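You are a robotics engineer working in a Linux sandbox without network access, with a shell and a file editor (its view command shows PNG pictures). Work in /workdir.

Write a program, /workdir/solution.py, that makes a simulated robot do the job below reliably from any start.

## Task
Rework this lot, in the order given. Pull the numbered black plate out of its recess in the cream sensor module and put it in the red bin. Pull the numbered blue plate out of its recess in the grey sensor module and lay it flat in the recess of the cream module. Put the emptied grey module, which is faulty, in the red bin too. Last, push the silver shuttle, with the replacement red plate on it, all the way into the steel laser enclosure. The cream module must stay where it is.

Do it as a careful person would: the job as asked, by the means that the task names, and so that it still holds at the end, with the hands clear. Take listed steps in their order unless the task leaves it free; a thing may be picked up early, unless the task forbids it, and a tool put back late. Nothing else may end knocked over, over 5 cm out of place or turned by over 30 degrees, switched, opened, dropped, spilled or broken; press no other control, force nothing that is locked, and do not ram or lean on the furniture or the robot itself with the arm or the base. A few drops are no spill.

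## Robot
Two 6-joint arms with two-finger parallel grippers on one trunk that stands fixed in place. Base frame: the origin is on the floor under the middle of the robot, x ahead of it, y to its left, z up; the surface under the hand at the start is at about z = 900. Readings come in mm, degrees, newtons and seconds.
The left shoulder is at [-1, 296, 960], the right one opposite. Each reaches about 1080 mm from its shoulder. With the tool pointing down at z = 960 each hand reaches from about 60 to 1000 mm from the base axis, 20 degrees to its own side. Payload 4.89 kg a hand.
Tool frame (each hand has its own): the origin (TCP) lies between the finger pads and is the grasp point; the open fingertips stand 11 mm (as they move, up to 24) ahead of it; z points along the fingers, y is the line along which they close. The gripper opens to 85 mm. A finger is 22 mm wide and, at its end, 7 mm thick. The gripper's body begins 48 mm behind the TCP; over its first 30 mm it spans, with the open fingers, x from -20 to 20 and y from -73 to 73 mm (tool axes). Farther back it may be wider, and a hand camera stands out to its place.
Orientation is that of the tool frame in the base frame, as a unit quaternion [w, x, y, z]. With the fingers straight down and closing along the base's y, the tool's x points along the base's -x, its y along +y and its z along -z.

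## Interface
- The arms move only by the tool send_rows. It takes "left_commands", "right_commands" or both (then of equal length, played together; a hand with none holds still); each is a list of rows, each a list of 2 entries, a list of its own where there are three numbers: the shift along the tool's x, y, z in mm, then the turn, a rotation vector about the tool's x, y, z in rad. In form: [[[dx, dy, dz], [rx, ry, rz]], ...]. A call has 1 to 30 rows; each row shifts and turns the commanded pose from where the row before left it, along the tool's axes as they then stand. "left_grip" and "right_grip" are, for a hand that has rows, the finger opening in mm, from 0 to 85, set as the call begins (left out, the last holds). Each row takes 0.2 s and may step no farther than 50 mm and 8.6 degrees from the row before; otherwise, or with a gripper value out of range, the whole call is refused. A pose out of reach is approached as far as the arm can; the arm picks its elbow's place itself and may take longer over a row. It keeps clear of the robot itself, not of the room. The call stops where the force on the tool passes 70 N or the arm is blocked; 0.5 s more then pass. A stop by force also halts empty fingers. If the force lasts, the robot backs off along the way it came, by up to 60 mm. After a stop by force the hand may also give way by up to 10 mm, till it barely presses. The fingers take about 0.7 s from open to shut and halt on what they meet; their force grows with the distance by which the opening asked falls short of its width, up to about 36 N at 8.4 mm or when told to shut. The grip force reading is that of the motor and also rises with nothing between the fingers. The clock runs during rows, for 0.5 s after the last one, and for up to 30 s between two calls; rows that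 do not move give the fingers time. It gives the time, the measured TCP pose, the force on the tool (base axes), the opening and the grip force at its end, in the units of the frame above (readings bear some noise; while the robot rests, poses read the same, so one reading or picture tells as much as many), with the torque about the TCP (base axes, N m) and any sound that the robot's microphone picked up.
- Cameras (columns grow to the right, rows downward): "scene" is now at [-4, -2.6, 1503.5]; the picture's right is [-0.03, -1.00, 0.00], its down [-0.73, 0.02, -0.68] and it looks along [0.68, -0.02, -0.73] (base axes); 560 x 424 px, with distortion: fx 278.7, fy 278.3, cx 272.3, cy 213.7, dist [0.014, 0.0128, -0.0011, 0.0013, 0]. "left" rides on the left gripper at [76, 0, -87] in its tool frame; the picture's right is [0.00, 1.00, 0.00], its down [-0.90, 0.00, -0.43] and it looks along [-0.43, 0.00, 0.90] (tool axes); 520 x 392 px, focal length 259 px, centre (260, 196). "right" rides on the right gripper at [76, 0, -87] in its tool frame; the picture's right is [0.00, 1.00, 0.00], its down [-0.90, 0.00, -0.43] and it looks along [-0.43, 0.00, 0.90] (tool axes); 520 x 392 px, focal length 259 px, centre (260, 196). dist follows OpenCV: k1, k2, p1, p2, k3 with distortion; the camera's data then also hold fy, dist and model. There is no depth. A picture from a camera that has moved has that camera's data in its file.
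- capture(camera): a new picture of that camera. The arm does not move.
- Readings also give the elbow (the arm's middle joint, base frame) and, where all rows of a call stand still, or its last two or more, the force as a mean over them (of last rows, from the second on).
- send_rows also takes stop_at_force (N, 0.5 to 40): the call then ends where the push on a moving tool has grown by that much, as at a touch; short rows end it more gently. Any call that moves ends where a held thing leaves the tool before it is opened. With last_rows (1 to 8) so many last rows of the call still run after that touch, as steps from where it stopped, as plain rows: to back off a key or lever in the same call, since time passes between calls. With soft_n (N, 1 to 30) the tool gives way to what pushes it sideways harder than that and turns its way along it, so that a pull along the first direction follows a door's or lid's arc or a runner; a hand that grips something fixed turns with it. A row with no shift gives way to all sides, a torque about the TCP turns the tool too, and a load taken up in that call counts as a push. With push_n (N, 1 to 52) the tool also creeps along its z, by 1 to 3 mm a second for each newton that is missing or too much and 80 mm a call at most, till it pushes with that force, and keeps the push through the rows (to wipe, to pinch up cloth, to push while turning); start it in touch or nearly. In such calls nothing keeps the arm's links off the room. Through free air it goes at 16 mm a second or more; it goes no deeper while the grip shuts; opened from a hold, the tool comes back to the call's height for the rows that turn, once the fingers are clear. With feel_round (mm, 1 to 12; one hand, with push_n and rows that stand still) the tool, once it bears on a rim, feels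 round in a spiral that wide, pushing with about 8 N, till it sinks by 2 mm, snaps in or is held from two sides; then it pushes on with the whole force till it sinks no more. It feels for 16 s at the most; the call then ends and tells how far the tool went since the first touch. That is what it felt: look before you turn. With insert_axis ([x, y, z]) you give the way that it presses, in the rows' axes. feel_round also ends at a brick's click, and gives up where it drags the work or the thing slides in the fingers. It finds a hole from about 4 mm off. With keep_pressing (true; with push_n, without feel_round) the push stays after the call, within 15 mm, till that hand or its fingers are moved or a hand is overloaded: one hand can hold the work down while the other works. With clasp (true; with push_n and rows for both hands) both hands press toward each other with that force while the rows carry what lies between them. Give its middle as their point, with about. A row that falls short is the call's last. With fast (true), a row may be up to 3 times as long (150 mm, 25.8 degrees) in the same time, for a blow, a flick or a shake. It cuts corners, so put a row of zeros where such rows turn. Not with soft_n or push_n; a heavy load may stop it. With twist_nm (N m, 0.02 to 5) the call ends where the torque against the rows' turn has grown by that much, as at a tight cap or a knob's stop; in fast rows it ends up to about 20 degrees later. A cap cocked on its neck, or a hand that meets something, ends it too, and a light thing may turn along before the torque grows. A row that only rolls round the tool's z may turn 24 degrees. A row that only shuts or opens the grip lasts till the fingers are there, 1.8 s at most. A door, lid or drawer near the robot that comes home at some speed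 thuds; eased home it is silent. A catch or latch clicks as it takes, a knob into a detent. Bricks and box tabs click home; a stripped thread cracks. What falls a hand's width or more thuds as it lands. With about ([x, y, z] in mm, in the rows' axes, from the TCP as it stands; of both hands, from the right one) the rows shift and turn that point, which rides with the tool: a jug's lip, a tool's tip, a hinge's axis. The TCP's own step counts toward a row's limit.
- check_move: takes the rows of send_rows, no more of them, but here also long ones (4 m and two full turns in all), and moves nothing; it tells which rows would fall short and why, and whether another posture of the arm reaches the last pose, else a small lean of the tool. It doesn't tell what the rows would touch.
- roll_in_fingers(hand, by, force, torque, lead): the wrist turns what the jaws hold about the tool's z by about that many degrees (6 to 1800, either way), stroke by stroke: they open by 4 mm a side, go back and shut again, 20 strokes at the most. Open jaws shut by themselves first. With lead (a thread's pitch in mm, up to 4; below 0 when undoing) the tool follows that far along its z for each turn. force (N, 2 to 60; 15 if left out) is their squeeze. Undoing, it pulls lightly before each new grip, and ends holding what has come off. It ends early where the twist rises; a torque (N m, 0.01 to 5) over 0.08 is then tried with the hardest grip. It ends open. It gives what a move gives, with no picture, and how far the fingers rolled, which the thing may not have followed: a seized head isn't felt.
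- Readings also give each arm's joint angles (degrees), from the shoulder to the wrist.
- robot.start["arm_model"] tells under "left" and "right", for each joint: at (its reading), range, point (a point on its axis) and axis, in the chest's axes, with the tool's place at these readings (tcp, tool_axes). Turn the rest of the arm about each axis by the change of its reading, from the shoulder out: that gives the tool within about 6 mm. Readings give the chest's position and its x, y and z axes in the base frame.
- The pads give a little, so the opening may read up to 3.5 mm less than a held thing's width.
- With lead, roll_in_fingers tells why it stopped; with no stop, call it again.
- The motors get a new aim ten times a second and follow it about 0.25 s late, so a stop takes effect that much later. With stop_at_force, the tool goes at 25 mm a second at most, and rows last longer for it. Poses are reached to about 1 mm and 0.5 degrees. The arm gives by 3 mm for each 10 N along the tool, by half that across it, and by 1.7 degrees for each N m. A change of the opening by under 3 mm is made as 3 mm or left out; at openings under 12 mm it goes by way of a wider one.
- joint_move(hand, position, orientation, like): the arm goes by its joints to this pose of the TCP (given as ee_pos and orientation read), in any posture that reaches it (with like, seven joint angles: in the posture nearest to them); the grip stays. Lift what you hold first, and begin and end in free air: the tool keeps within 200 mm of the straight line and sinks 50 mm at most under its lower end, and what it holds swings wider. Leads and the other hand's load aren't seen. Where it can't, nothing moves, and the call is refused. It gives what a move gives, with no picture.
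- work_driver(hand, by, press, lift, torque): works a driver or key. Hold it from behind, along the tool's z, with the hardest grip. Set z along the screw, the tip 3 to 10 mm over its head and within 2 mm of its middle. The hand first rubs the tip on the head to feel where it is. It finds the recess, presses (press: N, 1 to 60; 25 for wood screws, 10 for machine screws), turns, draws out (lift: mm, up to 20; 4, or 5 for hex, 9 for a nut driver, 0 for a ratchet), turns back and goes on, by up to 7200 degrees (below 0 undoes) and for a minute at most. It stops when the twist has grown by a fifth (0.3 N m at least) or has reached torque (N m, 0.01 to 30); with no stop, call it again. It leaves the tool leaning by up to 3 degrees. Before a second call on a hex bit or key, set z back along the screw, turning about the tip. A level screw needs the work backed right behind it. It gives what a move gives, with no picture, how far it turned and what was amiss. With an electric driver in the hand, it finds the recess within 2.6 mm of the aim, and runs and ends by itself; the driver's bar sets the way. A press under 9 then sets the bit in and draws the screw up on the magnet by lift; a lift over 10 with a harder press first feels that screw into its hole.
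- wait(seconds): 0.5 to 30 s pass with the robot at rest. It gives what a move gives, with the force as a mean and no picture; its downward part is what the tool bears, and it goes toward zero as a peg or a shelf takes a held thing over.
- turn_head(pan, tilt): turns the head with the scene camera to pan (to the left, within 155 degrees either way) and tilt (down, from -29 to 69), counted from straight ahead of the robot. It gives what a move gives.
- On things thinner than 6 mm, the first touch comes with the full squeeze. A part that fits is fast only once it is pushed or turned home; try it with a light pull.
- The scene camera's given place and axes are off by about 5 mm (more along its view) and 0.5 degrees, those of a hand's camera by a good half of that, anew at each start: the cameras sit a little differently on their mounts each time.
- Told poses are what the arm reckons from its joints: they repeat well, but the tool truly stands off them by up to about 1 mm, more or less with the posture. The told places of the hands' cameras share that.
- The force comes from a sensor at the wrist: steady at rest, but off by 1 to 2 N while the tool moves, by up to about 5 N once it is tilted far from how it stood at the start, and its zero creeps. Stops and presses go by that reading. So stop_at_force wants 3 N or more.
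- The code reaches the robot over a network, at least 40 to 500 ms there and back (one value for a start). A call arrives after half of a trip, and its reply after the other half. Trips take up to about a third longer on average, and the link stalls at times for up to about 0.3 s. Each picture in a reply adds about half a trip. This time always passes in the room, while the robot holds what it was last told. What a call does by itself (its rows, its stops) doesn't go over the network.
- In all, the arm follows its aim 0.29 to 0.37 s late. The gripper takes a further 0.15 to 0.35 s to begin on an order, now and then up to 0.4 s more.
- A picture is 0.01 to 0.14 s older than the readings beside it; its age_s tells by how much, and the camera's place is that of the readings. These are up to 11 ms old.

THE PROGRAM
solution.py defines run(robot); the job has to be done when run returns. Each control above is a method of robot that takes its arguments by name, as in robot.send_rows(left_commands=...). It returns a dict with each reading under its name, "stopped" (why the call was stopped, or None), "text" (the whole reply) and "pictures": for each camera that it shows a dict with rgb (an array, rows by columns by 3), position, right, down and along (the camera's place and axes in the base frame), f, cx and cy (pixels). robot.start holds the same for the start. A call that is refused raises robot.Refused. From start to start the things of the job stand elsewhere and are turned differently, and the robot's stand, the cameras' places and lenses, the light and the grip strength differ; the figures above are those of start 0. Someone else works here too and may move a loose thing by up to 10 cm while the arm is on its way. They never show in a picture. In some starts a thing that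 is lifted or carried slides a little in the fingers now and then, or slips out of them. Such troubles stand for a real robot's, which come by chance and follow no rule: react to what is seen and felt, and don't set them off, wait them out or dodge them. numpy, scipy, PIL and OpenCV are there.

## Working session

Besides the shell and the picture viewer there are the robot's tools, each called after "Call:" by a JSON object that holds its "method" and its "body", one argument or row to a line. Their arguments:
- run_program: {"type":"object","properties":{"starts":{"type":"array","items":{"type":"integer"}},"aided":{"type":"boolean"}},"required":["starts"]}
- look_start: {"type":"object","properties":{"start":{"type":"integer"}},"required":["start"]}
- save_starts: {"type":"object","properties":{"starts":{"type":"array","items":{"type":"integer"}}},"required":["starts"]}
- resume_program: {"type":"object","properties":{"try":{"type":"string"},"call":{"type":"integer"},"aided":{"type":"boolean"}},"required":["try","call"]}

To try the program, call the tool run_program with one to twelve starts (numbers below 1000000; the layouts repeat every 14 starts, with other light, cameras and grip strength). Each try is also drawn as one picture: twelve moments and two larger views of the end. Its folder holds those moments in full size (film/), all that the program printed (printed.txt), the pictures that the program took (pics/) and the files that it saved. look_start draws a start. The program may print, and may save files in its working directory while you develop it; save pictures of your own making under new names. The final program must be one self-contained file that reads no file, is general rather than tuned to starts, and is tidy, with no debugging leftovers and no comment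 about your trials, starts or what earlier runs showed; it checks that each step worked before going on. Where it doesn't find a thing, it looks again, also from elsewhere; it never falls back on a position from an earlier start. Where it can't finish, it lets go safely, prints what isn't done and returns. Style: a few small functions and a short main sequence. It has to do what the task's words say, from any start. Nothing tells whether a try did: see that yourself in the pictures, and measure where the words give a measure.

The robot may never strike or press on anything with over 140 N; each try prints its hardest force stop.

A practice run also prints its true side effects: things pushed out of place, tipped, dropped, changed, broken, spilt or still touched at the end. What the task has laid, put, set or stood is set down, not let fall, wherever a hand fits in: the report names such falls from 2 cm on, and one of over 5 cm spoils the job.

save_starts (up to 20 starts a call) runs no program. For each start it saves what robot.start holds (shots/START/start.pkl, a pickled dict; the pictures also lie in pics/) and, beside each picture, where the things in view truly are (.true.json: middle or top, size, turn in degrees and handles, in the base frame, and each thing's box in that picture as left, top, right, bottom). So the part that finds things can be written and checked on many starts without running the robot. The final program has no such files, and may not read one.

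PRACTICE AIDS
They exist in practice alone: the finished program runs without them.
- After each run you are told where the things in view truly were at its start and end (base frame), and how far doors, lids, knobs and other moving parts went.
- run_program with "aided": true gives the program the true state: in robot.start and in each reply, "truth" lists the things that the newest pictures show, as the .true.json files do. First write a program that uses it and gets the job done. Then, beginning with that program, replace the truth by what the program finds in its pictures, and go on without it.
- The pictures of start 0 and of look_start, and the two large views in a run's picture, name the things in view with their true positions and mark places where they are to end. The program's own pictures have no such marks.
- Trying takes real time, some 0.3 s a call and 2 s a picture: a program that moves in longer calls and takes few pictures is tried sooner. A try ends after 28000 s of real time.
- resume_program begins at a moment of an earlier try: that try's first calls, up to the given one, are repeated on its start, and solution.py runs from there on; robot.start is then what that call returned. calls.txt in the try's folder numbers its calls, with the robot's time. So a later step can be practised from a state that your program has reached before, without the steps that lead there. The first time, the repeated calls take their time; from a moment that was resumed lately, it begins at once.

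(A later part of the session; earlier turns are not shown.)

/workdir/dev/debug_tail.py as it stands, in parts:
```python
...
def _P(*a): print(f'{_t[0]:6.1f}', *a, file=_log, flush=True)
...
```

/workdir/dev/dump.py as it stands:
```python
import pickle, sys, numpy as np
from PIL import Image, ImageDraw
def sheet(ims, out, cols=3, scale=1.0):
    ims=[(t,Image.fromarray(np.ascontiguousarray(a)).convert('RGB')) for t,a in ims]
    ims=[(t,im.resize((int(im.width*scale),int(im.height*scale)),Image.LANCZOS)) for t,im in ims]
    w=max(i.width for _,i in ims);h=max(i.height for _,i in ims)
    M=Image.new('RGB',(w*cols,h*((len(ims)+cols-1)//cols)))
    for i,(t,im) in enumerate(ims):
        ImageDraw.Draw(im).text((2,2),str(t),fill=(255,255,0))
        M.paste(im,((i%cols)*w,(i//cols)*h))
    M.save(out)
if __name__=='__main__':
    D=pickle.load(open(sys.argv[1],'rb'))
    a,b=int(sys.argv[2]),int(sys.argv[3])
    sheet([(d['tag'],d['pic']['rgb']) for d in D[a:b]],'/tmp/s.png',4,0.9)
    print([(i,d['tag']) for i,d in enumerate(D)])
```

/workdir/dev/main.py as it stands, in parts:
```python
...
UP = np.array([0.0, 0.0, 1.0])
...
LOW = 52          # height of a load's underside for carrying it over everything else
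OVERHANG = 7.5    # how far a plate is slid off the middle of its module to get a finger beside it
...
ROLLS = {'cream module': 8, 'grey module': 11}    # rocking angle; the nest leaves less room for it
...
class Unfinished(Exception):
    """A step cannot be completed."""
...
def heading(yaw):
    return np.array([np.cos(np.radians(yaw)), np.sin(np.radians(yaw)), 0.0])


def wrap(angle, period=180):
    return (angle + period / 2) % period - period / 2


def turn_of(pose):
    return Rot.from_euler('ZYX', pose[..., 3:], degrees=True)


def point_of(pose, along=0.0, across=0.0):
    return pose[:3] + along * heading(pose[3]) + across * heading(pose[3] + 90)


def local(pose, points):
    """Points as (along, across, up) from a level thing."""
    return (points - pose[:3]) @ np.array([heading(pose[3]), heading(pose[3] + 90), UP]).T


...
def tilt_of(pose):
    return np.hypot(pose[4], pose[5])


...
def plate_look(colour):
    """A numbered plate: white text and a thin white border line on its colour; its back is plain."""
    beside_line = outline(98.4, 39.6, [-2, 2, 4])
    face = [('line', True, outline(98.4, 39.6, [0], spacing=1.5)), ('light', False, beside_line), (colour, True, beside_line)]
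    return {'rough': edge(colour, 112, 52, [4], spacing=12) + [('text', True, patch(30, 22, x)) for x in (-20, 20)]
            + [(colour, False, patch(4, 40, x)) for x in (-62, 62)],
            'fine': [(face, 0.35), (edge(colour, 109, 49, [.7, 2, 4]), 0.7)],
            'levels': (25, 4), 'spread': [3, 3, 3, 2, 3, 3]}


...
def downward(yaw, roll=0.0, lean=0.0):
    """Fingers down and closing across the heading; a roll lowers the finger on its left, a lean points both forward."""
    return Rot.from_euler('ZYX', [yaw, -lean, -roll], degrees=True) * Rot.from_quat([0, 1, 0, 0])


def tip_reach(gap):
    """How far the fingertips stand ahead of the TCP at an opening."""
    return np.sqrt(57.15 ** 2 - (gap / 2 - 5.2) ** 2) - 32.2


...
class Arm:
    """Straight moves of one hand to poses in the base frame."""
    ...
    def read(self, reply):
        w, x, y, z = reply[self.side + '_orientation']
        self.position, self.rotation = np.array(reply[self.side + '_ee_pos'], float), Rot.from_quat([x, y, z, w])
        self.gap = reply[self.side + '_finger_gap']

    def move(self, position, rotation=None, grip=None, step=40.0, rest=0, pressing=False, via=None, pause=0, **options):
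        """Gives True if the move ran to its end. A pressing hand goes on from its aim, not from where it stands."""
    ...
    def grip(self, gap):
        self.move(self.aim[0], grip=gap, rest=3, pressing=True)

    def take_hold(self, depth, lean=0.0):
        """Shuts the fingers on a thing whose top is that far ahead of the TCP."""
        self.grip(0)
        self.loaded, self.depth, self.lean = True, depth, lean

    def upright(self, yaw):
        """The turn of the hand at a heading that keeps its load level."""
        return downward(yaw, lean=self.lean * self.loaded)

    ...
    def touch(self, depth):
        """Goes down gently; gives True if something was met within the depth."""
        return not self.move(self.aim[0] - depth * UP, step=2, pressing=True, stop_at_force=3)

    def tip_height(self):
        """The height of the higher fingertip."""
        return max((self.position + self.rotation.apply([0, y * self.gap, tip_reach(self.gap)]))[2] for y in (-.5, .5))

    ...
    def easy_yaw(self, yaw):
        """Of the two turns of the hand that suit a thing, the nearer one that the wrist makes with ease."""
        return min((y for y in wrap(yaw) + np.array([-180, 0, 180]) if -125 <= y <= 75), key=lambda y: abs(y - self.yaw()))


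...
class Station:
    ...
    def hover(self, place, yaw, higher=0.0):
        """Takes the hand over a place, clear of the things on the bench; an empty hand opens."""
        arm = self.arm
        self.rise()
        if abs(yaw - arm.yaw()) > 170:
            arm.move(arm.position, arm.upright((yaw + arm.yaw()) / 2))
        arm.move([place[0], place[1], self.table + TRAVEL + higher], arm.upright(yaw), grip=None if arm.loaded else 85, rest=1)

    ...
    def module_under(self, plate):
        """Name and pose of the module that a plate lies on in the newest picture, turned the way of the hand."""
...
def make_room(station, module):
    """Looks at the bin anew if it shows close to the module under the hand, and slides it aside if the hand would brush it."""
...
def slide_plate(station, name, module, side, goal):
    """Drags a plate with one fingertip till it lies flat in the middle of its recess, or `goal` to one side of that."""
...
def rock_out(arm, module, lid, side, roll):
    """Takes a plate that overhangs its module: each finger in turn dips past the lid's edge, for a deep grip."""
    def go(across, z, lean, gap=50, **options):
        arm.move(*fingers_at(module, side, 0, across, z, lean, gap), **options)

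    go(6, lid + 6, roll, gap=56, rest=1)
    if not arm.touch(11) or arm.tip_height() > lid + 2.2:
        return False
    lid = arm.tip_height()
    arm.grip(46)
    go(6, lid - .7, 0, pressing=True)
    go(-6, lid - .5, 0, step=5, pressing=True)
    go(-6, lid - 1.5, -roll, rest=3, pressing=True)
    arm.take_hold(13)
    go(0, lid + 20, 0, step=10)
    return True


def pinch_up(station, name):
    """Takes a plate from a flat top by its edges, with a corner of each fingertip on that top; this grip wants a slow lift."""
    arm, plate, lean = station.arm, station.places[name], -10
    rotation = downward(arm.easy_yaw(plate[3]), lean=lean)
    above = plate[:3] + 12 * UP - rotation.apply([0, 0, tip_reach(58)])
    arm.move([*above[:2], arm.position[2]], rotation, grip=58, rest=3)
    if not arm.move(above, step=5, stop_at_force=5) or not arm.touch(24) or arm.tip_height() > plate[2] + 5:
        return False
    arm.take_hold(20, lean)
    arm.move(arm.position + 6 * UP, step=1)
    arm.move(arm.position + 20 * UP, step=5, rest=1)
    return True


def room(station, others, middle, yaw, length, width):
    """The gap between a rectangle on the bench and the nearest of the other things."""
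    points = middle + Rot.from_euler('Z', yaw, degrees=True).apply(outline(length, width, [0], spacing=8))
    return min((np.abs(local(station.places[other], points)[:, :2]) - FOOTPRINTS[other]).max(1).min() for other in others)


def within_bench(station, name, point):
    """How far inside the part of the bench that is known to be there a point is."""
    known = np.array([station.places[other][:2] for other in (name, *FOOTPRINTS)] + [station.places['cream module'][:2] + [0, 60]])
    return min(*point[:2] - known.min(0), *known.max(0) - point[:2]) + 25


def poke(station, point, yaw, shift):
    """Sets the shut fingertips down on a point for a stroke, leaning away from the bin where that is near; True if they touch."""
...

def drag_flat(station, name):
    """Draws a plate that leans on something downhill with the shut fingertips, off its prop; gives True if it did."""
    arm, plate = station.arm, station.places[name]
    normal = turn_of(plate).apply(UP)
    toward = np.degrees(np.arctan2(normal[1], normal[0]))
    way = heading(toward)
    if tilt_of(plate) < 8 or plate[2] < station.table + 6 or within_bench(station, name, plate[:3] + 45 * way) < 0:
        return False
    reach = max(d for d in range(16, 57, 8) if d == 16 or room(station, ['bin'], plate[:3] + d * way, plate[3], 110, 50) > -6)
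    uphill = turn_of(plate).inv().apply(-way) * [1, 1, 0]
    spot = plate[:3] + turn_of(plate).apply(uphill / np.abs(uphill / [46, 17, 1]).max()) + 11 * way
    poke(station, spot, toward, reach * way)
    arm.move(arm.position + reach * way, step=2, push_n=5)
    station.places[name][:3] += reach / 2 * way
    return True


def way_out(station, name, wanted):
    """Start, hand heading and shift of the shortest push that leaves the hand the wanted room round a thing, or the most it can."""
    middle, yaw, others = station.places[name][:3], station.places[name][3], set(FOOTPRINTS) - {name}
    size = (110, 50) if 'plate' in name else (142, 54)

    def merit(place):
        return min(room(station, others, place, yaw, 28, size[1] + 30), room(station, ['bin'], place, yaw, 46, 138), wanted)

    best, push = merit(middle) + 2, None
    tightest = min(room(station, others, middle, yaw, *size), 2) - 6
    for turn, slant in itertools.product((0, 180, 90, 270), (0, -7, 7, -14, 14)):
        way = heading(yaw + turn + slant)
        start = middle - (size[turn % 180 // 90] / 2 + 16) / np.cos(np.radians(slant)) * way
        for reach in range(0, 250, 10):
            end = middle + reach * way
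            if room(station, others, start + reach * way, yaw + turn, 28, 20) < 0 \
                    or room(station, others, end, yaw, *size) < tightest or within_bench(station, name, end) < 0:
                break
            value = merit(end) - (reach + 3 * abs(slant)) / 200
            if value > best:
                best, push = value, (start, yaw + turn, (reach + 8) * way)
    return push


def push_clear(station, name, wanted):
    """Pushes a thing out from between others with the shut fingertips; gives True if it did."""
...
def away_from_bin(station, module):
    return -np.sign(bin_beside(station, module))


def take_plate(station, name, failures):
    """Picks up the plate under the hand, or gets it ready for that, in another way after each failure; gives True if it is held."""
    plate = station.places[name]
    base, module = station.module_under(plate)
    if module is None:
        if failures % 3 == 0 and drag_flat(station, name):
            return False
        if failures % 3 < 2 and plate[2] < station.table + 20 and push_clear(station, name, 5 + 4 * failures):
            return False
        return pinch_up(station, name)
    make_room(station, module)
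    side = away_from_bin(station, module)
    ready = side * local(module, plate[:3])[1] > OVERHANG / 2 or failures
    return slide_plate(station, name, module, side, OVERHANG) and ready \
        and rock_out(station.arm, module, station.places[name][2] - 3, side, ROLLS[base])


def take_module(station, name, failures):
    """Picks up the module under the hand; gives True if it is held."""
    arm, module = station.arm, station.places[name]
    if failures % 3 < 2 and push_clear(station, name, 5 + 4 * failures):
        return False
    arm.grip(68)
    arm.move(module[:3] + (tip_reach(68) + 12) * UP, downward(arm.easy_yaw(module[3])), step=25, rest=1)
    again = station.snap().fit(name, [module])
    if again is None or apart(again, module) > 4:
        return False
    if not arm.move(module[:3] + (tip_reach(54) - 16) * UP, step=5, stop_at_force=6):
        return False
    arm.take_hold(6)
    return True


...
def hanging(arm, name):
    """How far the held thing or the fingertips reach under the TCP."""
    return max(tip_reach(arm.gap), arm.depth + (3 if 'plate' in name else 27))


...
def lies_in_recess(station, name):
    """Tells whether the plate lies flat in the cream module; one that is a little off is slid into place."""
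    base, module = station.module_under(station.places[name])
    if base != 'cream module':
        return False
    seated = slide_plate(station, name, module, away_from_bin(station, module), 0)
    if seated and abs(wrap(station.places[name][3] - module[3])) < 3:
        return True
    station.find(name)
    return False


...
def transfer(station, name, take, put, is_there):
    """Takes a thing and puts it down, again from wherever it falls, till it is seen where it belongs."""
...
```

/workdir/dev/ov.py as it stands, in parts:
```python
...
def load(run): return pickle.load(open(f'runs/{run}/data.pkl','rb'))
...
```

```bash
cd /workdir && cat dev/x_stress.py && cat dev/debug_tail.py && cat dev/short.py && cat dev/build.sh && cat dev/ov.py && ls; ls -d */ | head -20; nproc
```

```text
TRIES = 30
_rng = np.random.default_rng()
_drops = {'black plate': 2, 'blue plate': 2, 'grey module': 1}
_plan = {}
_move0 = Arm.move
def _move(arm, position, rotation=None, **k):
    if not (arm.loaded and _plan):
        return _move0(arm, position, rotation, **k)
    st = _plan['station']
    pts = [arm.position.copy()] + ([np.array(k['via'], float)] if k.get('via') is not None else []) + [np.array(position, float)]
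    for a, b in zip(pts, pts[1:]):
        for f in np.linspace(0, 1, int(apart(a, b) / 3) + 1)[1:]:
            p = a + f * (b - a); _plan['left'] -= 3
            if _plan['left'] < 0 or (np.abs(local(st.places['bin'], p))[:2] - [99, 70]).max() < 40 and _plan['bin']:
                rot = arm.rotation * Rot.from_rotvec((arm.rotation.inv() * (rotation or arm.aim[1])).as_rotvec() * f) * Rot.from_euler('Z', _rng.normal() * 4, degrees=True)
                name = _plan['name']; _plan.clear(); _drops[name] -= 1
                _move0(arm, p, rot, step=30, via=a if a is not pts[0] else None)
                arm.loaded = False; arm.grip(70)
                _P('=== DROPPED', name, p, 'from cream', (p - st.places['cream module'][:3])[:2])
                raise Slipped
    return _move0(arm, position, rotation, **k)
Arm.move = _move
def _dropping(put, goal):
    def g(station, name):
        _plan.clear()
        if _drops[name] > 0:
            d = apart(station.arm.position, station.places[goal])
            left = _rng.uniform(0, max(d - 130, 60)) if goal == 'bin' else _rng.choice([_rng.uniform(0, d), d - _rng.uniform(30, 110)])
            _plan.update(station=station, name=name, left=left, bin=goal == 'bin')
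        try: return put(station, name)
        finally: _plan.clear()
    g.__name__ = put.__name__
    return g
put_in_bin = _dropping(put_in_bin, 'bin'); lay_in_recess = _dropping(lay_in_recess, 'cream module')
def push_shuttle(station): pass


# ================= development wrapper =================
import pickle as _pk, functools as _ft, traceback as _tb
_log = open('log.txt', 'w'); _data = []; _t = [0.0]; _truth = [None]
np.set_printoptions(precision=1, suppress=True, floatmode='fixed', linewidth=200)
def _P(*a): print(f'{_t[0]:6.1f}', *a, file=_log, flush=True)
class _Spy:
    def __init__(s, r): s._r = r; s.start = s.last = r.start; s.Refused = r.Refused
    def send_rows(s, **k):
        r = s.last = s._r.send_rows(**k); _t[0] = r['t']
        h = [l.strip() for l in r['text'].split('\n') if 'heard' in l]
        if r['stopped'] or h: _P('    stop' if r['stopped'] else '    sound', (r['stopped'] or '')[:70] if 'as was asked' not in (r['stopped'] or '') else 'touch', h or '', np.array(r['left_ee_pos']), 'gap', r['left_finger_gap'], 'F', r['left_ft_force'])
        return r
    def capture(s, **k):
        r = s._r.capture(**k); _truth[0] = r.get('truth'); l = s.last
        _data.append(dict(n=len(_data), t=l['t'], cam=k['camera'], pic=r['pictures'][k['camera']], truth=r.get('truth'), pos=np.array(l['left_ee_pos']), quat=l['left_orientation'], gap=l['left_finger_gap'], fits=[]))
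        return r
    def __getattr__(s, n): return getattr(s._r, n)
_TN = {'black plate': ('marked plate', 1.5), 'blue plate': ('marked plate', 1.5), 'cream module': ('sensor module', 13.5), 'grey module': ('sensor module', 13.5), 'bin': ('reject bin', 45), 'red plate': ('blank plate', 2)}
_fit, _refine = View.fit, View.refine
def _refine2(self, *a, **k):
    o = _refine(self, *a, **k); self.scores = getattr(self, 'scores', []) + [o[0]]
    if k.get('rounds') == 3: _data[-1]['foot'] = (a[0], a[1].copy(), o); _data[-1]['origin'] = self.origin; _P(f'  #{len(_data) - 1} foot', round(float(o[0]), 2), (o[1] - a[1])[:4], 'hand', _data[-1]['pos'])
    return o
def _fit2(self, name, guesses, **k):
    self.scores = []; p = _fit(self, name, guesses, **k); e = ''
    _data[-1]['origin'] = self.origin; _data[-1]['fits'].append((name, [g.copy() for g in guesses], None if p is None else p.copy()))
    ts = [t for t in (_truth[0] or []) if t['name'] == _TN[name][0]]
    if p is not None and ts:
        t = min(ts, key=lambda t: np.linalg.norm(p[:3] - t['centre']))
        e = f"err {p[:3] - t['centre'] - UP * _TN[name][1]} yaw {wrap(p[3] - t['yaw'] - 90 * (name == 'bin')):.1f} tilt {t['tilt']}"
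    _P(f'  #{len(_data) - 1} fit', name, p, 'score', ' '.join(f'{x:.2f}' for x in sorted(self.scores)[::-1][:4]), e)
    return p
View.fit, View.refine = _fit2, _refine2
def _trace(f):
    @_ft.wraps(f)
    def g(*a, **k):
        _P(f.__name__, *[x for x in a if isinstance(x, (str, int, float))])
        try: o = f(*a, **k)
        except Exception as e: _P(f.__name__, 'RAISED', repr(e)); raise
        if isinstance(o, (bool, np.bool_)): _P(f.__name__, '->', o)
        if f.__name__ == 'calibrate': _P('shift', a[0].camera_shift, 'table', round(a[0].table, 1), {k: v[:4] for k, v in a[0].places.items()})
        return o
    return g
for _n in 'calibrate drag_flat push_clear make_room slide_plate rock_out pinch_up take_module put_in_bin beside_bin lay_in_recess lies_in_bin lies_in_recess push_shuttle withdraw'.split():
    if _n in globals(): globals()[_n] = _trace(globals()[_n])
_run = run
def run(robot):
    try: _run(_Spy(robot))
    except Exception: _P(_tb.format_exc()); raise
    finally: _pk.dump(_data, open('data.pkl', 'wb'))
import sys,re
for run in sys.argv[1:]:
    print('##',run);out=[];lastfit={};binp=None
    for l in open(f'/workdir/runs/{run}/log.txt'):
        l=re.sub(' +',' ',l.strip()).replace('[ ','[');m=re.match(r'([0-9.]+) (.*)',l)
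        if not m: out.append(l[:150]);continue
        t,x=int(float(m.group(1))),m.group(2)
        f=re.match(r'#(\d+) fit (.*?) \[(.*?)\] score ([0-9.]+)(.*)',x)
        if f:
            p=[round(float(v)) for v in f.group(3).split()];tl=re.search(r'tilt (\d+)',f.group(5))
            if f.group(2)=='bin':
                if binp is None or abs(p[0]-binp[0])+abs(p[1]-binp[1])>5: out.append(f'{t} BIN {p[0]},{p[1]},{p[3]}');binp=p
                continue
            e=re.search(r'err \[(.*?)\]',f.group(5));e=[round(float(v)) for v in e.group(1).split()] if e else [0,0,0]
            lastfit[f.group(2)]=f"#{f.group(1)} {p[:4] if abs(p[4])+abs(p[5])<5 else p} s{f.group(4)}"+(f" T{tl.group(1)}" if tl and int(tl.group(1))>2 else '')+(f' ERR{e}' if max(map(abs,e))>5 else '');continue
        a=re.match(r'(lies_in_bin|lies_in_recess) (.* (plate|module))$',x)
        if a: out.append(f'{t} AT {a.group(2)[:5]} {lastfit.get(a.group(2))}');continue
        if re.match(r'(drag_flat|push_clear|pinch_up|rock_out|take_module) -> True|(pinch_up|rock_out|slide_plate) -> False|lies_in_\w+ -> True',x): out[-1]+=' | '+x.replace(' -> True','').replace(' -> False','=F');continue
        if 'DROPPED' in x: out[-1]+=' | DROP '+re.sub(r'\.\d','',re.search(r'\[.*?\]',x).group(0));continue
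        if 'left the tool' in x: out[-1]+=' | SLIP '+re.sub(r'\.\d','',re.findall(r'\[[-0-9. ]+\]',x)[0]);continue
        if ' foot ' in x: out[-1]+=' | foot '+x.split()[2];continue
        if x.startswith('stop') and 'touch' not in x: out[-1]+=' | '+x[:130];continue
        if 'RAISED' in x and 'Slipped' not in x or x.startswith(('withdraw','push_shuttle')): out.append(f'{t} {x}')
    print('\n'.join(out))
cd /workdir && cat dev/main.py "$@" dev/debug_tail.py > solution.py && python -m pyflakes dev/main.py 2>/dev/null; python -c "import ast;ast.parse(open('/workdir/solution.py').read())"
import pickle,sys,importlib,numpy as np,cv2
sys.path.insert(0,'dev')
import main as M
from dump import sheet
def load(run): return pickle.load(open(f'runs/{run}/data.pkl','rb'))
def view(d):
    v=M.View(d['pic'],0.,900.); v.origin=d.get('origin',v.origin); return v
def overlay(d,name,pose,layer=None,k=3,crop=None,kind='fine'):
    v=view(d)
    im=d['pic']['rgb'] if layer is None else cv2.cvtColor((v.layers[layer]*255).astype(np.uint8),cv2.COLOR_GRAY2RGB)
    im=cv2.resize(im,None,fx=k,fy=k,interpolation=cv2.INTER_CUBIC);allp=[]
    if pose is not None:
      for l,w,p in (M.LOOKS[name][kind][0][0] if kind=='fine' else M.LOOKS[name][kind]):
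        q=(pose[:3]+M.turn_of(pose).apply(p)-v.origin)@v.matrix.T;q=(q[:,:2]/q[:,2:]+.5)*k-.5;allp.append(q)
        for a in q: cv2.circle(im,tuple(np.round(a).astype(int)),1,(255,255,0) if w else (255,0,255),-1)
    if crop: x0,y0,x1,y1=crop;im=im[y0*k:y1*k,x0*k:x1*k]
    return im
def fitted(d,name): return [f[2] for f in d['fits'] if f[0]==name][-1]
dev
pics
runs
shots
solution.py
start0
dev/
pics/
runs/
shots/
start0/
2
```

```bash
cd /workdir && ls runs | tail -20; python - <<'E'
import pickle,glob,numpy as np,collections
c=collections.defaultdict(list)
for f in sorted(glob.glob('runs/029*/data.pkl')+glob.glob('runs/033*/data.pkl')+glob.glob('runs/025*/data.pkl')):
    try: D=pickle.load(open(f,'rb'))
    except Exception as e: continue
    g=[round(d['gap'],1) for d in D if 44<d['gap']<55.0]
    print(f.split('/')[1],g)
E
```

```text
025_start121
025_start122
025_start123
026_start124
026_start125
026_start126
027_start124
027_start125
027_start126
028_start126
029_start127
029_start128
029_start129
029_start130
030_start129
031_start129
032_start129
033_start134
033_start135
033_start139
025_start112 [49.9, 49.9, 54.1]
025_start113 [50.1, 50.1, 54.0]
025_start114 [50.0, 50.0, 54.0]
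025_start115 [50.1]
025_start116 [50.1, 50.1, 49.5, 54.0]
025_start117 [50.0, 50.0, 50.0, 54.1]
025_start118 [50.0, 50.0, 54.0]
025_start119 [49.9, 49.7, 54.1]
025_start120 [49.9, 49.9, 54.0]
025_start121 [50.0, 50.0, 54.0]
025_start122 []
025_start123 [50.0, 50.0, 50.0, 53.9]
029_start127 [50.0, 50.0, 54.0]
029_start128 [49.9, 49.9, 53.8]
029_start129 [50.0, 49.6, 54.0]
029_start130 [49.9, 49.5, 53.8]
033_start134 [49.9, 49.9, 54.0]
033_start135 []
033_start139 [50.1]
```

```bash
cd /workdir && python dev/short.py 033_start135 | cut -c1-200 | head -30; python dev/short.py 033_start134 | cut -c1-200
```

```text
## 033_start135
37 BIN 632,259,347
41 AT black #5 [424, 251, 925, 90] s0.68
72 AT black #10 [417, 251, 925, -90] s0.71 | rock_out | SLIP [428 259 972]
114 AT black #15 [414, 257, 929, -102] s0.75 T4 | slide_plate=F
170 AT black #22 [413, 254, 927, -102] s0.75 | slide_plate=F
225 AT black #29 [415, 250, 926, -102] s0.74 | slide_plate=F
281 AT black #36 [415, 249, 927, -102] s0.74 | slide_plate=F
335 AT black #43 [416, 249, 926, -101] s0.71 | slide_plate=F
390 AT black #50 [417, 249, 927, -102] s0.73 | slide_plate=F
445 AT black #57 [417, 249, 926, -102] s0.73 | slide_plate=F
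501 AT black #64 [417, 249, 926, -102] s0.71 T3 | slide_plate=F
556 AT black #71 [417, 248, 926, -102] s0.74 | slide_plate=F
612 AT black #78 [417, 248, 926, -102] s0.70 | slide_plate=F
667 AT black #85 [417, 248, 926, -103] s0.71 | slide_plate=F
722 AT black #92 [417, 248, 926, -103] s0.75 | slide_plate=F
778 AT black #99 [417, 248, 927, -102] s0.74 | slide_plate=F
833 AT black #106 [418, 248, 926, -103] s0.72 | slide_plate=F
888 AT black #113 [418, 248, 926, -103] s0.69 | slide_plate=F
944 AT black #120 [418, 248, 926, -103] s0.72 | slide_plate=F
1000 AT black #127 [418, 248, 927, -104] s0.70 | slide_plate=F
1056 AT black #134 [418, 248, 926, -104] s0.75 | slide_plate=F
1113 AT black #141 [418, 248, 926, -104] s0.73 | slide_plate=F
1169 AT black #148 [417, 248, 927, -104] s0.74 | slide_plate=F
1225 AT black #155 [418, 247, 926, -104] s0.74 | slide_plate=F
1280 AT black #162 [418, 248, 926, -104] s0.73 | slide_plate=F
1336 AT black #169 [417, 248, 926, -104] s0.73 | slide_plate=F
1392 AT black #176 [417, 247, 926, -104] s0.74 | slide_plate=F
1448 AT black #183 [417, 247, 926, -104] s0.74 | slide_plate=F
1504 AT black #190 [417, 247, 926, -104] s0.73 | slide_plate=F
## 033_start134
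34 BIN 618,240,49
42 AT black #6 [424, 252, 924, 90] s0.68
77 AT black #11 [417, 252, 924, -90] s0.64 | rock_out | DROP [426 254 972]
122 AT black #15 [427, 253, 925, -69] s0.68 T3 | pinch_up | DROP [432 254 974]
156 AT black #18 [455, 258, 924, 123, -15, 20] s0.58 T24 | drag_flat
179 AT black #20 [467, 258, 920, 130, -14, 13] s0.59 T18 | drag_flat
201 AT black #22 [471, 257, 918, 131, -13, 10] s0.57 T17
228 AT black #25 [484, 274, 916, 127, -12, 7] s0.54 T14 | drag_flat
252 AT black #27 [484, 275, 916, 127, -12, 7] s0.55 T14 | SLIP [486 271 943]
277 AT black #29 [489, 281, 915, -58, 14, 0] s0.57 T14 | drag_flat
296 BIN 621,237,51
300 AT black #31 [490, 275, 915, -58, 13, 0] s0.54 T13 | drag_flat
326 AT black #33 [492, 270, 914, -57, 8, -12] s0.53 T14 | drag_flat
349 AT black #35 [492, 270, 914, -57, 8, -11] s0.54 T14 | SLIP [493 268 982]
371 BIN 631,232,55
378 AT black #38 [495, 270, 910, -71, 4, -11] s0.55 T12
408 AT black #41 [515, 279, 901, 100] s0.57 | push_clear
431 AT black #43 [517, 320, 901, 97] s0.55 | pinch_up | foot 0.65
478 AT black #46 [633, 234, 905, -35] s0.52 | lies_in_bin
488 AT blue  #48 [590, 31, 926, 90] s0.64
516 AT blue  #52 [582, 31, 926, -90] s0.66 | rock_out | DROP [547 61 973]
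553 AT blue  #55 [537, 64, 902, 90] s0.61 | push_clear
579 AT blue  #57 [521, -21, 909, 89] s0.95 ERR[-1, 2, 6] | push_clear
607 AT blue  #59 [520, -63, 902, 89] s0.58 | pinch_up | DROP [447 174 1044]
640 AT blue  #62 [497, 183, 915, 100, -5, 8] s0.85 T171 ERR[-1, 2, 6] | drag_flat
667 AT blue  #64 [502, 182, 914, 98, -4, 6] s0.85 T172 ERR[0, 3, 6] | push_clear
695 AT blue  #66 [509, 70, 909, 98] s0.96 | pinch_up
737 AT blue  #69 [424, 253, 926, -90] s0.75 T180 | lies_in_recess
751 AT grey  #72 [590, 31, 927, -90] s0.78 | take_module | SLIP [579 42 984]
775 AT grey  #75 [582, 41, 927, -72] s0.78 | take_module | foot 0.96
806 AT grey  #79 [631, 231, 934, -125] s0.73 | lies_in_bin
806 push_shuttle
806 withdraw
```

```bash
cd /workdir && cp dev/main.py dev/main_v4.py && python - <<'E'
import re
s=open('dev/main.py').read()
def rep(a,b):
    global s
    assert s.count(a)==1,(s.count(a),a)
    s=s.replace(a,b)
rep("""'levels': (25, 4), 'spread'""","""'levels': (25, 4, 42), 'spread'""")
rep('''    def take_hold(self, depth, lean=0.0):
        """Shuts the fingers on a thing whose top is that far ahead of the TCP."""
        self.grip(0)
        self.loaded, self.depth, self.lean = True, depth, lean
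''','''    def take_hold(self, width, depth, lean=0.0):
        """Shuts the fingers on a thing whose top is that far ahead of the TCP; unless they find its width, they let go."""
        self.grip(0)
        self.loaded, self.depth, self.lean = abs(self.gap - width) < 2, depth, lean
        if not self.loaded:
            self.grip(max(self.gap, width) + 6)
        return self.loaded
''')
rep('''    arm.take_hold(13)
    go(0, lid + 20, 0, step=10)
    return True
''','''    if arm.take_hold(50, 13):
        go(0, lid + 20, 0, step=10)
    return arm.loaded
''')
a=s.index('def pinch_up'); b=s.index('def room(')
s=s[:a]+'''def downhill(station, plate):
    """The heading in which a plate slopes down if it leans on something, or None."""
    x, y, _ = turn_of(plate).apply(UP)
    return np.degrees(np.arctan2(y, x)) if tilt_of(plate) > 8 and plate[2] > station.table + 6 else None


def pinch_up(station, name, pitch=0.0):
    """Takes a loose plate by its edges, as deep as the fingertips get, but never down beside a module under it."""
    arm, plate, lean = station.arm, station.places[name], -10
    yaw = arm.easy_yaw(plate[3])
    rotation = downward(yaw, lean=lean - pitch * np.cos(np.radians(yaw - plate[3])))
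    lids = [station.places[base][2] - 3 for base in ROLLS if np.all(np.abs(local(station.places[base], plate[:3])) < [70, 12, 20])]
    above = plate[:3] + 14 * UP - rotation.apply([0, 0, tip_reach(58)])
    arm.move([*above[:2], arm.position[2]], rotation, grip=58, rest=3)
    if not arm.move(above, step=5, stop_at_force=5):
        return False
    arm.touch(arm.tip_height() - max(lids, default=plate[2] - 18) - 3)
    if arm.take_hold(50, np.clip(arm.position[2] - plate[2], 8, 20), lean):
        arm.move(arm.position + 6 * UP, step=1)
        arm.move(arm.position + 25 * UP, arm.upright(yaw), step=5, rest=1)
    return arm.loaded


'''+s[b:]
a=s.index('def drag_flat'); b=s.index('def way_out')
s=s[:a]+'''def push_flat(station, name, from_behind):
    """Moves a leaning plate downhill, off its prop, with the fingertips behind its top edge or on its face; True if it did."""
    arm, plate = station.arm, station.places[name]
    toward = downhill(station, plate)
    if toward is None or within_bench(station, name, plate[:3] + 45 * heading(toward)) < 0:
        return False
    way = heading(toward)
    reach = max(d for d in range(16, 57, 8) if d == 16 or room(station, ['bin'], plate[:3] + d * way, plate[3], 110, 50) > -6)
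    uphill = turn_of(plate).inv().apply(-way) * [1, 1, 0]
    top = plate[:3] + turn_of(plate).apply(uphill / np.abs(uphill / [55, 25, 1]).max())
    from_behind = from_behind and room(station, ['bin'], top - 19 * way, toward, 28, 20) > 0
    spot, shift = (top - 19 * way, (reach + 8) * way) if from_behind else (top + 19 * way, reach * way)
    pressing = {'push_n': 4} if poke(station, spot, toward, shift) else {}
    arm.move(arm.position + shift, step=2, stop_at_force=15, **pressing)
    station.places[name][:3] += reach / 2 * way
    return True


'''+s[b:]
a=s.index('def take_plate'); b=s.index('def take_module')
s=s[:a]+'''def take_loose_plate(station, name, failures):
    """Picks up a plate that has fallen, after pushing it off a prop and out from between things; gives True if it is held."""
    plate = station.places[name]
    toward = downhill(station, plate)
    if failures % 4 == 0 and toward is not None and abs(plate[5]) < 10 \\
            and room(station, ['bin'], plate[:3] + 20 * heading(toward), plate[3], 80, 138) > 0:
        return pinch_up(station, name, np.clip(plate[4], -25, 25))
    if failures % 4 < 3 and (push_flat(station, name, failures % 4 < 2)
                             or plate[2] < station.table + 20 and push_clear(station, name, 5 + 4 * failures)):
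        return False
    return pinch_up(station, name)


def take_plate(station, name, failures):
    """Picks up the plate under the hand, or gets it ready for that, in another way after each failure; gives True if it is held."""
    plate = station.places[name]
    base, module = station.module_under(plate)
    if module is None:
        return take_loose_plate(station, name, failures)
    make_room(station, module)
    if abs(wrap(plate[3] - module[3])) > 4 or failures % 3 == 2:
        return pinch_up(station, name)
    side = away_from_bin(station, module)
    ready = side * local(module, plate[:3])[1] > OVERHANG / 2 or failures
    return slide_plate(station, name, module, side, OVERHANG) and ready \\
        and rock_out(station.arm, module, station.places[name][2] - 3, side, ROLLS[base])


'''+s[b:]
rep('''    if not arm.move(module[:3] + (tip_reach(54) - 16) * UP, step=5, stop_at_force=6):
        return False
    arm.take_hold(6)
    return True
''','''    return arm.move(module[:3] + (tip_reach(54) - 16) * UP, step=5, stop_at_force=6) and arm.take_hold(54, 6)
''')
rep('''    if base != 'cream module':
        return False
''','''    if base != 'cream module' or abs(wrap(station.places[name][3] - module[3])) > 4:
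        return False
''')
open('dev/main.py','w').write(s)
t=open('dev/debug_tail.py').read()
t=t.replace('drag_flat','push_flat').replace("_run = run","""_th = Arm.take_hold
def _th2(arm, *a):
    g0 = arm.grip; seen = []
    def g(x): g0(x); seen.append(arm.gap)
    arm.grip = g
    try: o = _th(arm, *a)
    finally: del arm.grip
    _P('    hold', bool(o), 'gap', seen[0], 'tip', round(arm.tip_height(), 1)); return o
Arm.take_hold = _th2
_run = run""")
open('dev/debug_tail.py','w').write(t)
t=open('dev/short.py').read()
t=t.replace('drag_flat','push_flat').replace("        if 'DROPPED' in x","""        h=re.match(r'hold (\\w+) gap (\\S+) tip (\\S+)',x)
        if h: out[-1]+=f' | h{h.group(2)}'+('' if h.group(1)=='True' else '!'+h.group(3));continue
        h=re.match(r'pinch_up \\w+ plate (\\S+)$',x)
        if h: out[-1]+=f' | pitched';continue
        h=re.match(r'push_flat \\w+ plate (\\S+)$',x)
        if h: kind=h.group(1);continue
        if x=='push_flat -> True': out[-1]+=' | '+('edge' if kind=='True' else 'face');continue
        if 'DROPPED' in x""")
open('dev/short.py','w').write(t)
E
cat > dev/x_drops.py <<'E'
TRIES = 28
_rng = np.random.default_rng()
_left = [6]
class _Done(Exception): pass
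def _drop(station, name):
    arm = station.arm; ref = station.places['cream module' if name == 'black plate' else 'grey module']
    if _left[0] == 0:
        _P('=== DROPPED [0 0 0]'); raise Unfinished('done')
    _left[0] -= 1
    while True:
        p = point_of(ref, _rng.uniform(-90, 90), _rng.uniform(-62, 62)); yaw = arm.easy_yaw(ref[3] + _rng.normal() * 30)
        if room(station, ['bin'], p, yaw, 146, 62) > 0 and room(station, ['bin'], p, yaw, 80, 120) > 0 and p[0] > station.places['cream module'][0] - 8: break
    station.hover(p, yaw)
    arm.move([p[0], p[1], station.table + LOW + hanging(arm, name)], step=20)
    arm.loaded = False; arm.grip(70)
    _P('=== DROPPED', name, local(ref, p)[:2], yaw)
    raise Slipped
def bin_black_plate(station):
    if _rng.random() < .65: transfer(station, 'black plate', take_plate, _drop, lies_in_bin); raise Unfinished('done')
def move_blue_plate(station):
    transfer(station, 'blue plate', take_plate, _drop, lies_in_bin); raise Unfinished('done')
E
sh dev/build.sh dev/x_drops.py; python - <<'E'
import sys; sys.path.insert(0,'/workdir/dev')
import main as M, numpy as np
# does the pitched hand stand square on the plate?
for pyaw,hyaw in ((80,-100),(-100,-100),(20,20)):
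    plate=np.array([0,0,0,pyaw,20,0.]); n=M.turn_of(plate).apply(M.UP)
    r=M.downward(hyaw,lean=-20*np.cos(np.radians(hyaw-pyaw)))
    print(n.round(2), r.apply([0,0,-1]).round(2))
E
```

```text
[0.06 0.34 0.94] [0.06 0.34 0.94]
[-0.06 -0.34  0.94] [-0.06 -0.34  0.94]
[0.32 0.12 0.94] [0.32 0.12 0.94]
```

Call:
{"method": "run_program", "body": {
  "starts": [140,141,142,143,144,145],
  "aided": true
}}

```text
start 140: the program ran to its end; ended at 976 s after 394 calls; force stops 0; side effects: none; picture: runs/034_start140/film.png
truly, at the start (base frame, mm): marked plate middle [425.0, 201.0, 923.0], turned -90.0 degrees; reject bin middle [748.0, 214.0, 945.0], turned -176.0 degrees; marked plate middle [590.0, -20.0, 925.0], turned -90.0 degrees; recess of the cream module top [425.0, 201.0, 922.0], turned -90.0 degrees; sensor module middle [590.0, -20.0, 913.0], turned -90.0 degrees; marking shuttle middle [611.0, -284.0, 948.0], slid to 150.0 (shut 0.0, open 150.0); sensor module middle [425.0, 201.0, 911.0], turned -90.0 degrees; laser shutter middle [614.0, -381.0, 1098.0], slid to 99.2 (shut 0.0, open 100.0); right lid screw of the cream module middle [425.0, 137.0, 928.0], turned to 0.0 degrees (shut 0.0, open 1800.0); blank plate middle [610.0, -320.0, 955.0], turned -90.0 degrees
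truly, at the end (base frame, mm): marked plate middle [495.0, 293.0, 901.0], turned -87.0 degrees; reject bin middle [748.0, 214.0, 945.0], turned -176.0 degrees; marked plate middle [590.0, -20.0, 925.0], turned -90.0 degrees; recess of the cream module top [426.0, 201.0, 922.0], turned -90.0 degrees; sensor module middle [590.0, -20.0, 913.0], turned -90.0 degrees; marking shuttle middle [611.0, -284.0, 948.0], slid to 150.0 (shut 0.0, open 150.0); sensor module middle [426.0, 201.0, 911.0], turned -90.0 degrees; right lid screw of the cream module middle [427.0, 137.0, 928.0], turned to 0.0 degrees (shut 0.0, open 1800.0); left lid screw of the grey module middle [590.0, 44.0, 930.0], turned to 0.0 degrees (shut 0.0, open 1800.0); left lid screw of the cream module middle [426.0, 265.0, 928.0], turned to 0.0 degrees (shut 0.0, open 1800.0); laser shutter middle [614.0, -381.0, 1098.0], slid to 99.2 (shut 0.0, open 100.0)
truly, parts that move: marking shuttle slides from 0 (shut) to 150 (open) mm: 150 at the start, 150 to 150 on the way, 150 at the end; laser shutter slides from 0 (shut) to 100 (open) mm: 99.2 at the start, 99.2 to 99.2 on the way, 99.2 at the end; right lid screw of the cream module turns from 0 (shut) to 1800 (open) degrees: 0 at the start, 0 to 0 on the way, 0 at the end; left lid screw of the cream module turns from 0 (shut) to 1800 (open) degrees: 0 at the start, 0 to 0 on the way, 0 at the end; left lid screw of the grey module turns from 0 (shut) to 1800 (open) degrees: 0 at the start, 0 to 0 on the way, 0 at the end; right lid screw of the grey module turns from 0 (shut) to 1800 (open) degrees: 0 at the start, 0 to 0 on the way, 0 at the end
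Stopped: the black plate could not be put in its place. Not done: black plate into the bin; blue plate into the cream module; grey module into the bin; shuttle into the enclosure.

start 141: the program ran to its end; ended at 738 s after 308 calls; force stops 0; side effects: none; picture: runs/034_start141/film.png
truly, at the start (base frame, mm): marked plate middle [425.0, 251.0, 923.0], turned -90.0 degrees; reject bin middle [756.0, 272.0, 945.0], turned -64.0 degrees; marked plate middle [590.0, 30.0, 925.0], turned -90.0 degrees; recess of the cream module top [425.0, 251.0, 922.0], turned -90.0 degrees; sensor module middle [590.0, 30.0, 913.0], turned -90.0 degrees; marking shuttle middle [611.0, -234.0, 948.0], slid to 150.0 (shut 0.0, open 150.0); sensor module middle [425.0, 251.0, 911.0], turned -90.0 degrees; laser shutter middle [614.0, -331.0, 1098.0], slid to 99.2 (shut 0.0, open 100.0); blank plate middle [610.0, -270.0, 955.0], turned -90.0 degrees
truly, at the end (base frame, mm): marked plate middle [506.0, 71.0, 901.0], turned -90.0 degrees; reject bin middle [756.0, 272.0, 945.0], turned -64.0 degrees; marked plate middle [590.0, 30.0, 925.0], turned -90.0 degrees; recess of the cream module top [426.0, 251.0, 922.0], turned -90.0 degrees; sensor module middle [590.0, 30.0, 913.0], turned -90.0 degrees; marking shuttle middle [611.0, -234.0, 948.0], slid to 150.0 (shut 0.0, open 150.0); sensor module middle [426.0, 251.0, 911.0], turned -90.0 degrees; left lid screw of the grey module middle [590.0, 94.0, 930.0], turned to 0.0 degrees (shut 0.0, open 1800.0); right lid screw of the grey module middle [590.0, -34.0, 930.0], turned to 0.0 degrees (shut 0.0, open 1800.0); laser shutter middle [614.0, -331.0, 1098.0], slid to 99.2 (shut 0.0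, open 100.0); electric screwdriver middle [875.0, -19.0, 1102.0], turned -90.0 degrees
truly, parts that move: marking shuttle slides from 0 (shut) to 150 (open) mm: 150 at the start, 150 to 150 on the way, 150 at the end; laser shutter slides from 0 (shut) to 100 (open) mm: 99.2 at the start, 99.2 to 99.2 on the way, 99.2 at the end; right lid screw of the cream module turns from 0 (shut) to 1800 (open) degrees: 0 at the start, 0 to 0 on the way, 0 at the end; left lid screw of the cream module turns from 0 (shut) to 1800 (open) degrees: 0 at the start, 0 to 0 on the way, 0 at the end; right lid screw of the grey module turns from 0 (shut) to 1800 (open) degrees: 0 at the start, 0 to 0 on the way, 0 at the end; left lid screw of the grey module turns from 0 (shut) to 1800 (open) degrees: 0 at the start, 0 to 0 on the way, 0 at the end
Stopped: done. Not done: black plate into the bin; blue plate into the cream module; grey module into the bin; shuttle into the enclosure.

start 142: the program ran to its end; ended at 797 s after 332 calls; force stops 0; side effects: none; picture: runs/034_start142/film.png
truly, at the start (base frame, mm): marked plate middle [425.0, 251.0, 923.0], turned -90.0 degrees; reject bin middle [727.0, 149.0, 945.0], turned 176.0 degrees; marked plate middle [590.0, 30.0, 925.0], turned -90.0 degrees; recess of the cream module top [425.0, 251.0, 922.0], turned -90.0 degrees; sensor module middle [590.0, 30.0, 913.0], turned -90.0 degrees; marking shuttle middle [611.0, -234.0, 948.0], slid to 150.0 (shut 0.0, open 150.0); sensor module middle [425.0, 251.0, 911.0], turned -90.0 degrees; laser shutter middle [614.0, -331.0, 1098.0], slid to 99.2 (shut 0.0, open 100.0); blank plate middle [610.0, -270.0, 955.0], turned -90.0 degrees
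truly, at the end (base frame, mm): marked plate middle [495.0, 61.0, 901.0], turned -91.0 degrees; reject bin middle [727.0, 149.0, 945.0], turned 176.0 degrees; marked plate middle [590.0, 30.0, 925.0], turned -90.0 degrees; recess of the cream module top [425.0, 249.0, 922.0], turned -89.0 degrees; sensor module middle [590.0, 30.0, 913.0], turned -90.0 degrees; marking shuttle middle [611.0, -234.0, 948.0], slid to 150.0 (shut 0.0, open 150.0); sensor module middle [425.0, 249.0, 911.0], turned -89.0 degrees; left lid screw of the grey module middle [590.0, 94.0, 930.0], turned to 0.0 degrees (shut 0.0, open 1800.0); laser shutter middle [614.0, -331.0, 1098.0], slid to 99.2 (shut 0.0, open 100.0); electric screwdriver middle [875.0, -19.0, 1102.0], turned -90.0 degrees
truly, parts that move: marking shuttle slides from 0 (shut) to 150 (open) mm: 150 at the start, 150 to 150 on the way, 150 at the end; laser shutter slides from 0 (shut) to 100 (open) mm: 99.2 at the start, 99.2 to 99.2 on the way, 99.2 at the end; right lid screw of the cream module turns from 0 (shut) to 1800 (open) degrees: 0 at the start, 0 to 0.1 on the way, 0.1 at the end; left lid screw of the cream module turns from 0 (shut) to 1800 (open) degrees: 0 at the start, 0 to 0 on the way, 0 at the end; left lid screw of the grey module turns from 0 (shut) to 1800 (open) degrees: 0 at the start, 0 to 0 on the way, 0 at the end; right lid screw of the grey module turns from 0 (shut) to 1800 (open) degrees: 0 at the start, 0 to 0 on the way, 0 at the end
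Stopped: done. Not done: black plate into the bin; blue plate into the cream module; grey module into the bin; shuttle into the enclosure.

start 143: the program ran to its end; ended at 340 s after 164 calls; force stops 0; side effects: marked doesn't lie flat; picture: runs/034_start143/film.png
truly, at the start (base frame, mm): marked plate middle [425.0, 251.0, 923.0], turned -90.0 degrees; reject bin middle [785.0, 136.0, 945.0], turned 19.0 degrees; marked plate middle [590.0, 30.0, 925.0], turned -90.0 degrees; recess of the cream module top [425.0, 251.0, 922.0], turned -90.0 degrees; sensor module middle [590.0, 30.0, 913.0], turned -90.0 degrees; marking shuttle middle [611.0, -234.0, 948.0], slid to 150.0 (shut 0.0, open 150.0); sensor module middle [425.0, 251.0, 911.0], turned -90.0 degrees; laser shutter middle [614.0, -331.0, 1098.0], slid to 99.2 (shut 0.0, open 100.0); blank plate middle [610.0, -270.0, 955.0], turned -90.0 degrees
truly, at the end (base frame, mm): marked plate middle [425.0, 251.0, 923.0], turned -90.0 degrees; reject bin middle [785.0, 136.0, 945.0], turned 19.0 degrees; marked plate middle [567.0, -69.0, 924.0], turned 104.0 degrees; recess of the cream module top [425.0, 251.0, 922.0], turned -90.0 degrees; sensor module middle [590.0, 30.0, 913.0], turned -90.0 degrees; marking shuttle middle [611.0, -279.0, 948.0], slid to 104.7 (shut 0.0, open 150.0); sensor module middle [425.0, 251.0, 911.0], turned -90.0 degrees; right lid screw of the cream module middle [425.0, 187.0, 928.0], turned to 0.0 degrees (shut 0.0, open 1800.0); left lid screw of the grey module middle [590.0, 94.0, 930.0], turned to 0.0 degrees (shut 0.0, open 1800.0); right lid screw of the grey module middle [590.0, -34.0, 930.0], turned to 0.0 degrees (shut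 0.0, open 1800.0); laser shutter middle [614.0, -331.0, 1098.0], slid to 99.2 (shut 0.0, open 100.0); electric screwdriver middle [875.0, -19.0, 1102.0], turned -90.0 degrees
truly, parts that move: marking shuttle slides from 0 (shut) to 150 (open) mm: 150 at the start, 104.6 to 150 on the way, 104.7 at the end; laser shutter slides from 0 (shut) to 100 (open) mm: 99.2 at the start, 99.2 to 99.2 on the way, 99.2 at the end; right lid screw of the cream module turns from 0 (shut) to 1800 (open) degrees: 0 at the start, 0 to 0 on the way, 0 at the end; left lid screw of the cream module turns from 0 (shut) to 1800 (open) degrees: 0 at the start, 0 to 0 on the way, 0 at the end; left lid screw of the grey module turns from 0 (shut) to 1800 (open) degrees: 0 at the start, 0 to 0 on the way, 0 at the end; right lid screw of the grey module turns from 0 (shut) to 1800 (open) degrees: 0 at the start, 0 to 0 on the way, 0 at the end
Stopped: the blue plate was not found. Not done: blue plate into the cream module; grey module into the bin; shuttle into the enclosure.

start 144: the program ran to its end; ended at 667 s after 275 calls; force stops 0; side effects: none; picture: runs/034_start144/film.png
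truly, at the start (base frame, mm): marked plate middle [425.0, 251.0, 923.0], turned -90.0 degrees; reject bin middle [737.0, 283.0, 945.0], turned -80.0 degrees; marked plate middle [590.0, 30.0, 925.0], turned -90.0 degrees; recess of the cream module top [425.0, 251.0, 922.0], turned -90.0 degrees; sensor module middle [590.0, 30.0, 913.0], turned -90.0 degrees; marking shuttle middle [611.0, -234.0, 948.0], slid to 150.0 (shut 0.0, open 150.0); sensor module middle [425.0, 251.0, 911.0], turned -90.0 degrees; laser shutter middle [614.0, -331.0, 1098.0], slid to 99.2 (shut 0.0, open 100.0); left lid screw of the cream module middle [425.0, 315.0, 928.0], turned to 0.0 degrees (shut 0.0, open 1800.0); right lid screw of the cream module middle [425.0, 187.0, 928.0], turned to 0.0 degrees (shut 0.0, open 1800.0); blank plate middle [610.0, -270.0, 955.0], turned -90.0 degrees; blue slotted tray middle [597.0, 567.0, 930.0], turned -90.0 degrees
truly, at the end (base frame, mm): 
truly, parts that move: marking shuttle slides from 0 (shut) to 150 (open) mm: 150 at the start, 149.8 to 150 on the way, 149.8 at the end; laser shutter slides from 0 (shut) to 100 (open) mm: 99.2 at the start, 99.2 to 99.2 on the way, 99.2 at the end; left lid screw of the cream module turns from 0 (shut) to 1800 (open) degrees: 0 at the start, 0 to 0 on the way, 0 at the end; right lid screw of the cream module turns from 0 (shut) to 1800 (open) degrees: 0 at the start, 0 to 0 on the way, 0 at the end; right lid screw of the grey module turns from 0 (shut) to 1800 (open) degrees: 0 at the start, 0 to 0 on the way, 0 at the end; left lid screw of the grey module turns from 0 (shut) to 1800 (open) degrees: 0 at the start, 0 to 0 on the way, 0 at the end
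Stopped: the blue plate could not be put in its place. Not done: blue plate into the cream module; grey module into the bin; shuttle into the enclosure.

start 145: the program ran to its end; ended at 633 s after 291 calls; force stops 0; side effects: none; picture: runs/034_start145/film.png
truly, at the start (base frame, mm): marked plate middle [425.0, 201.0, 923.0], turned -90.0 degrees; reject bin middle [730.0, 235.0, 945.0], turned 58.0 degrees; marked plate middle [590.0, -20.0, 925.0], turned -90.0 degrees; recess of the cream module top [425.0, 201.0, 922.0], turned -90.0 degrees; sensor module middle [590.0, -20.0, 913.0], turned -90.0 degrees; marking shuttle middle [611.0, -284.0, 948.0], slid to 150.0 (shut 0.0, open 150.0); sensor module middle [425.0, 201.0, 911.0], turned -90.0 degrees; right lid screw of the cream module middle [425.0, 137.0, 928.0], turned to 0.0 degrees (shut 0.0, open 1800.0); laser shutter middle [614.0, -381.0, 1098.0], slid to 99.2 (shut 0.0, open 100.0); left lid screw of the cream module middle [425.0, 265.0, 928.0], turned to 0.0 degrees (shut 0.0, open 1800.0); blank plate middle [610.0, -320.0, 955.0], turned -90.0 degrees
truly, at the end (base frame, mm): marked plate middle [518.0, 306.0, 901.0], turned -97.0 degrees; reject bin middle [730.0, 235.0, 945.0], turned 58.0 degrees; marked plate middle [590.0, -20.0, 925.0], turned -90.0 degrees; recess of the cream module top [425.0, 201.0, 922.0], turned -89.0 degrees; sensor module middle [590.0, -20.0, 913.0], turned -90.0 degrees; marking shuttle middle [611.0, -284.0, 948.0], slid to 150.0 (shut 0.0, open 150.0); sensor module middle [425.0, 201.0, 911.0], turned -89.0 degrees; right lid screw of the cream module middle [427.0, 137.0, 928.0], turned to 0.0 degrees (shut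 0.0, open 1800.0); left lid screw of the grey module middle [590.0, 44.0, 930.0], turned to 0.0 degrees (shut 0.0, open 1800.0); left lid screw of the cream module middle [424.0, 265.0, 928.0], turned to 0.0 degrees (shut 0.0, open 1800.0); laser shutter middle [614.0, -381.0, 1098.0], slid to 99.2 (shut 0.0, open 100.0)
truly, parts that move: marking shuttle slides from 0 (shut) to 150 (open) mm: 150 at the start, 150 to 150 on the way, 150 at the end; right lid screw of the cream module turns from 0 (shut) to 1800 (open) degrees: 0 at the start, 0 to 0 on the way, 0 at the end; laser shutter slides from 0 (shut) to 100 (open) mm: 99.2 at the start, 99.2 to 99.2 on the way, 99.2 at the end; left lid screw of the cream module turns from 0 (shut) to 1800 (open) degrees: 0 at the start, 0 to 0 on the way, 0 at the end; left lid screw of the grey module turns from 0 (shut) to 1800 (open) degrees: 0 at the start, 0 to 0 on the way, 0 at the end; right lid screw of the grey module turns from 0 (shut) to 1800 (open) degrees: 0 at the start, 0 to 0 on the way, 0 at the end
Stopped: done. Not done: black plate into the bin; blue plate into the cream module; grey module into the bin; shuttle into the enclosure.
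```

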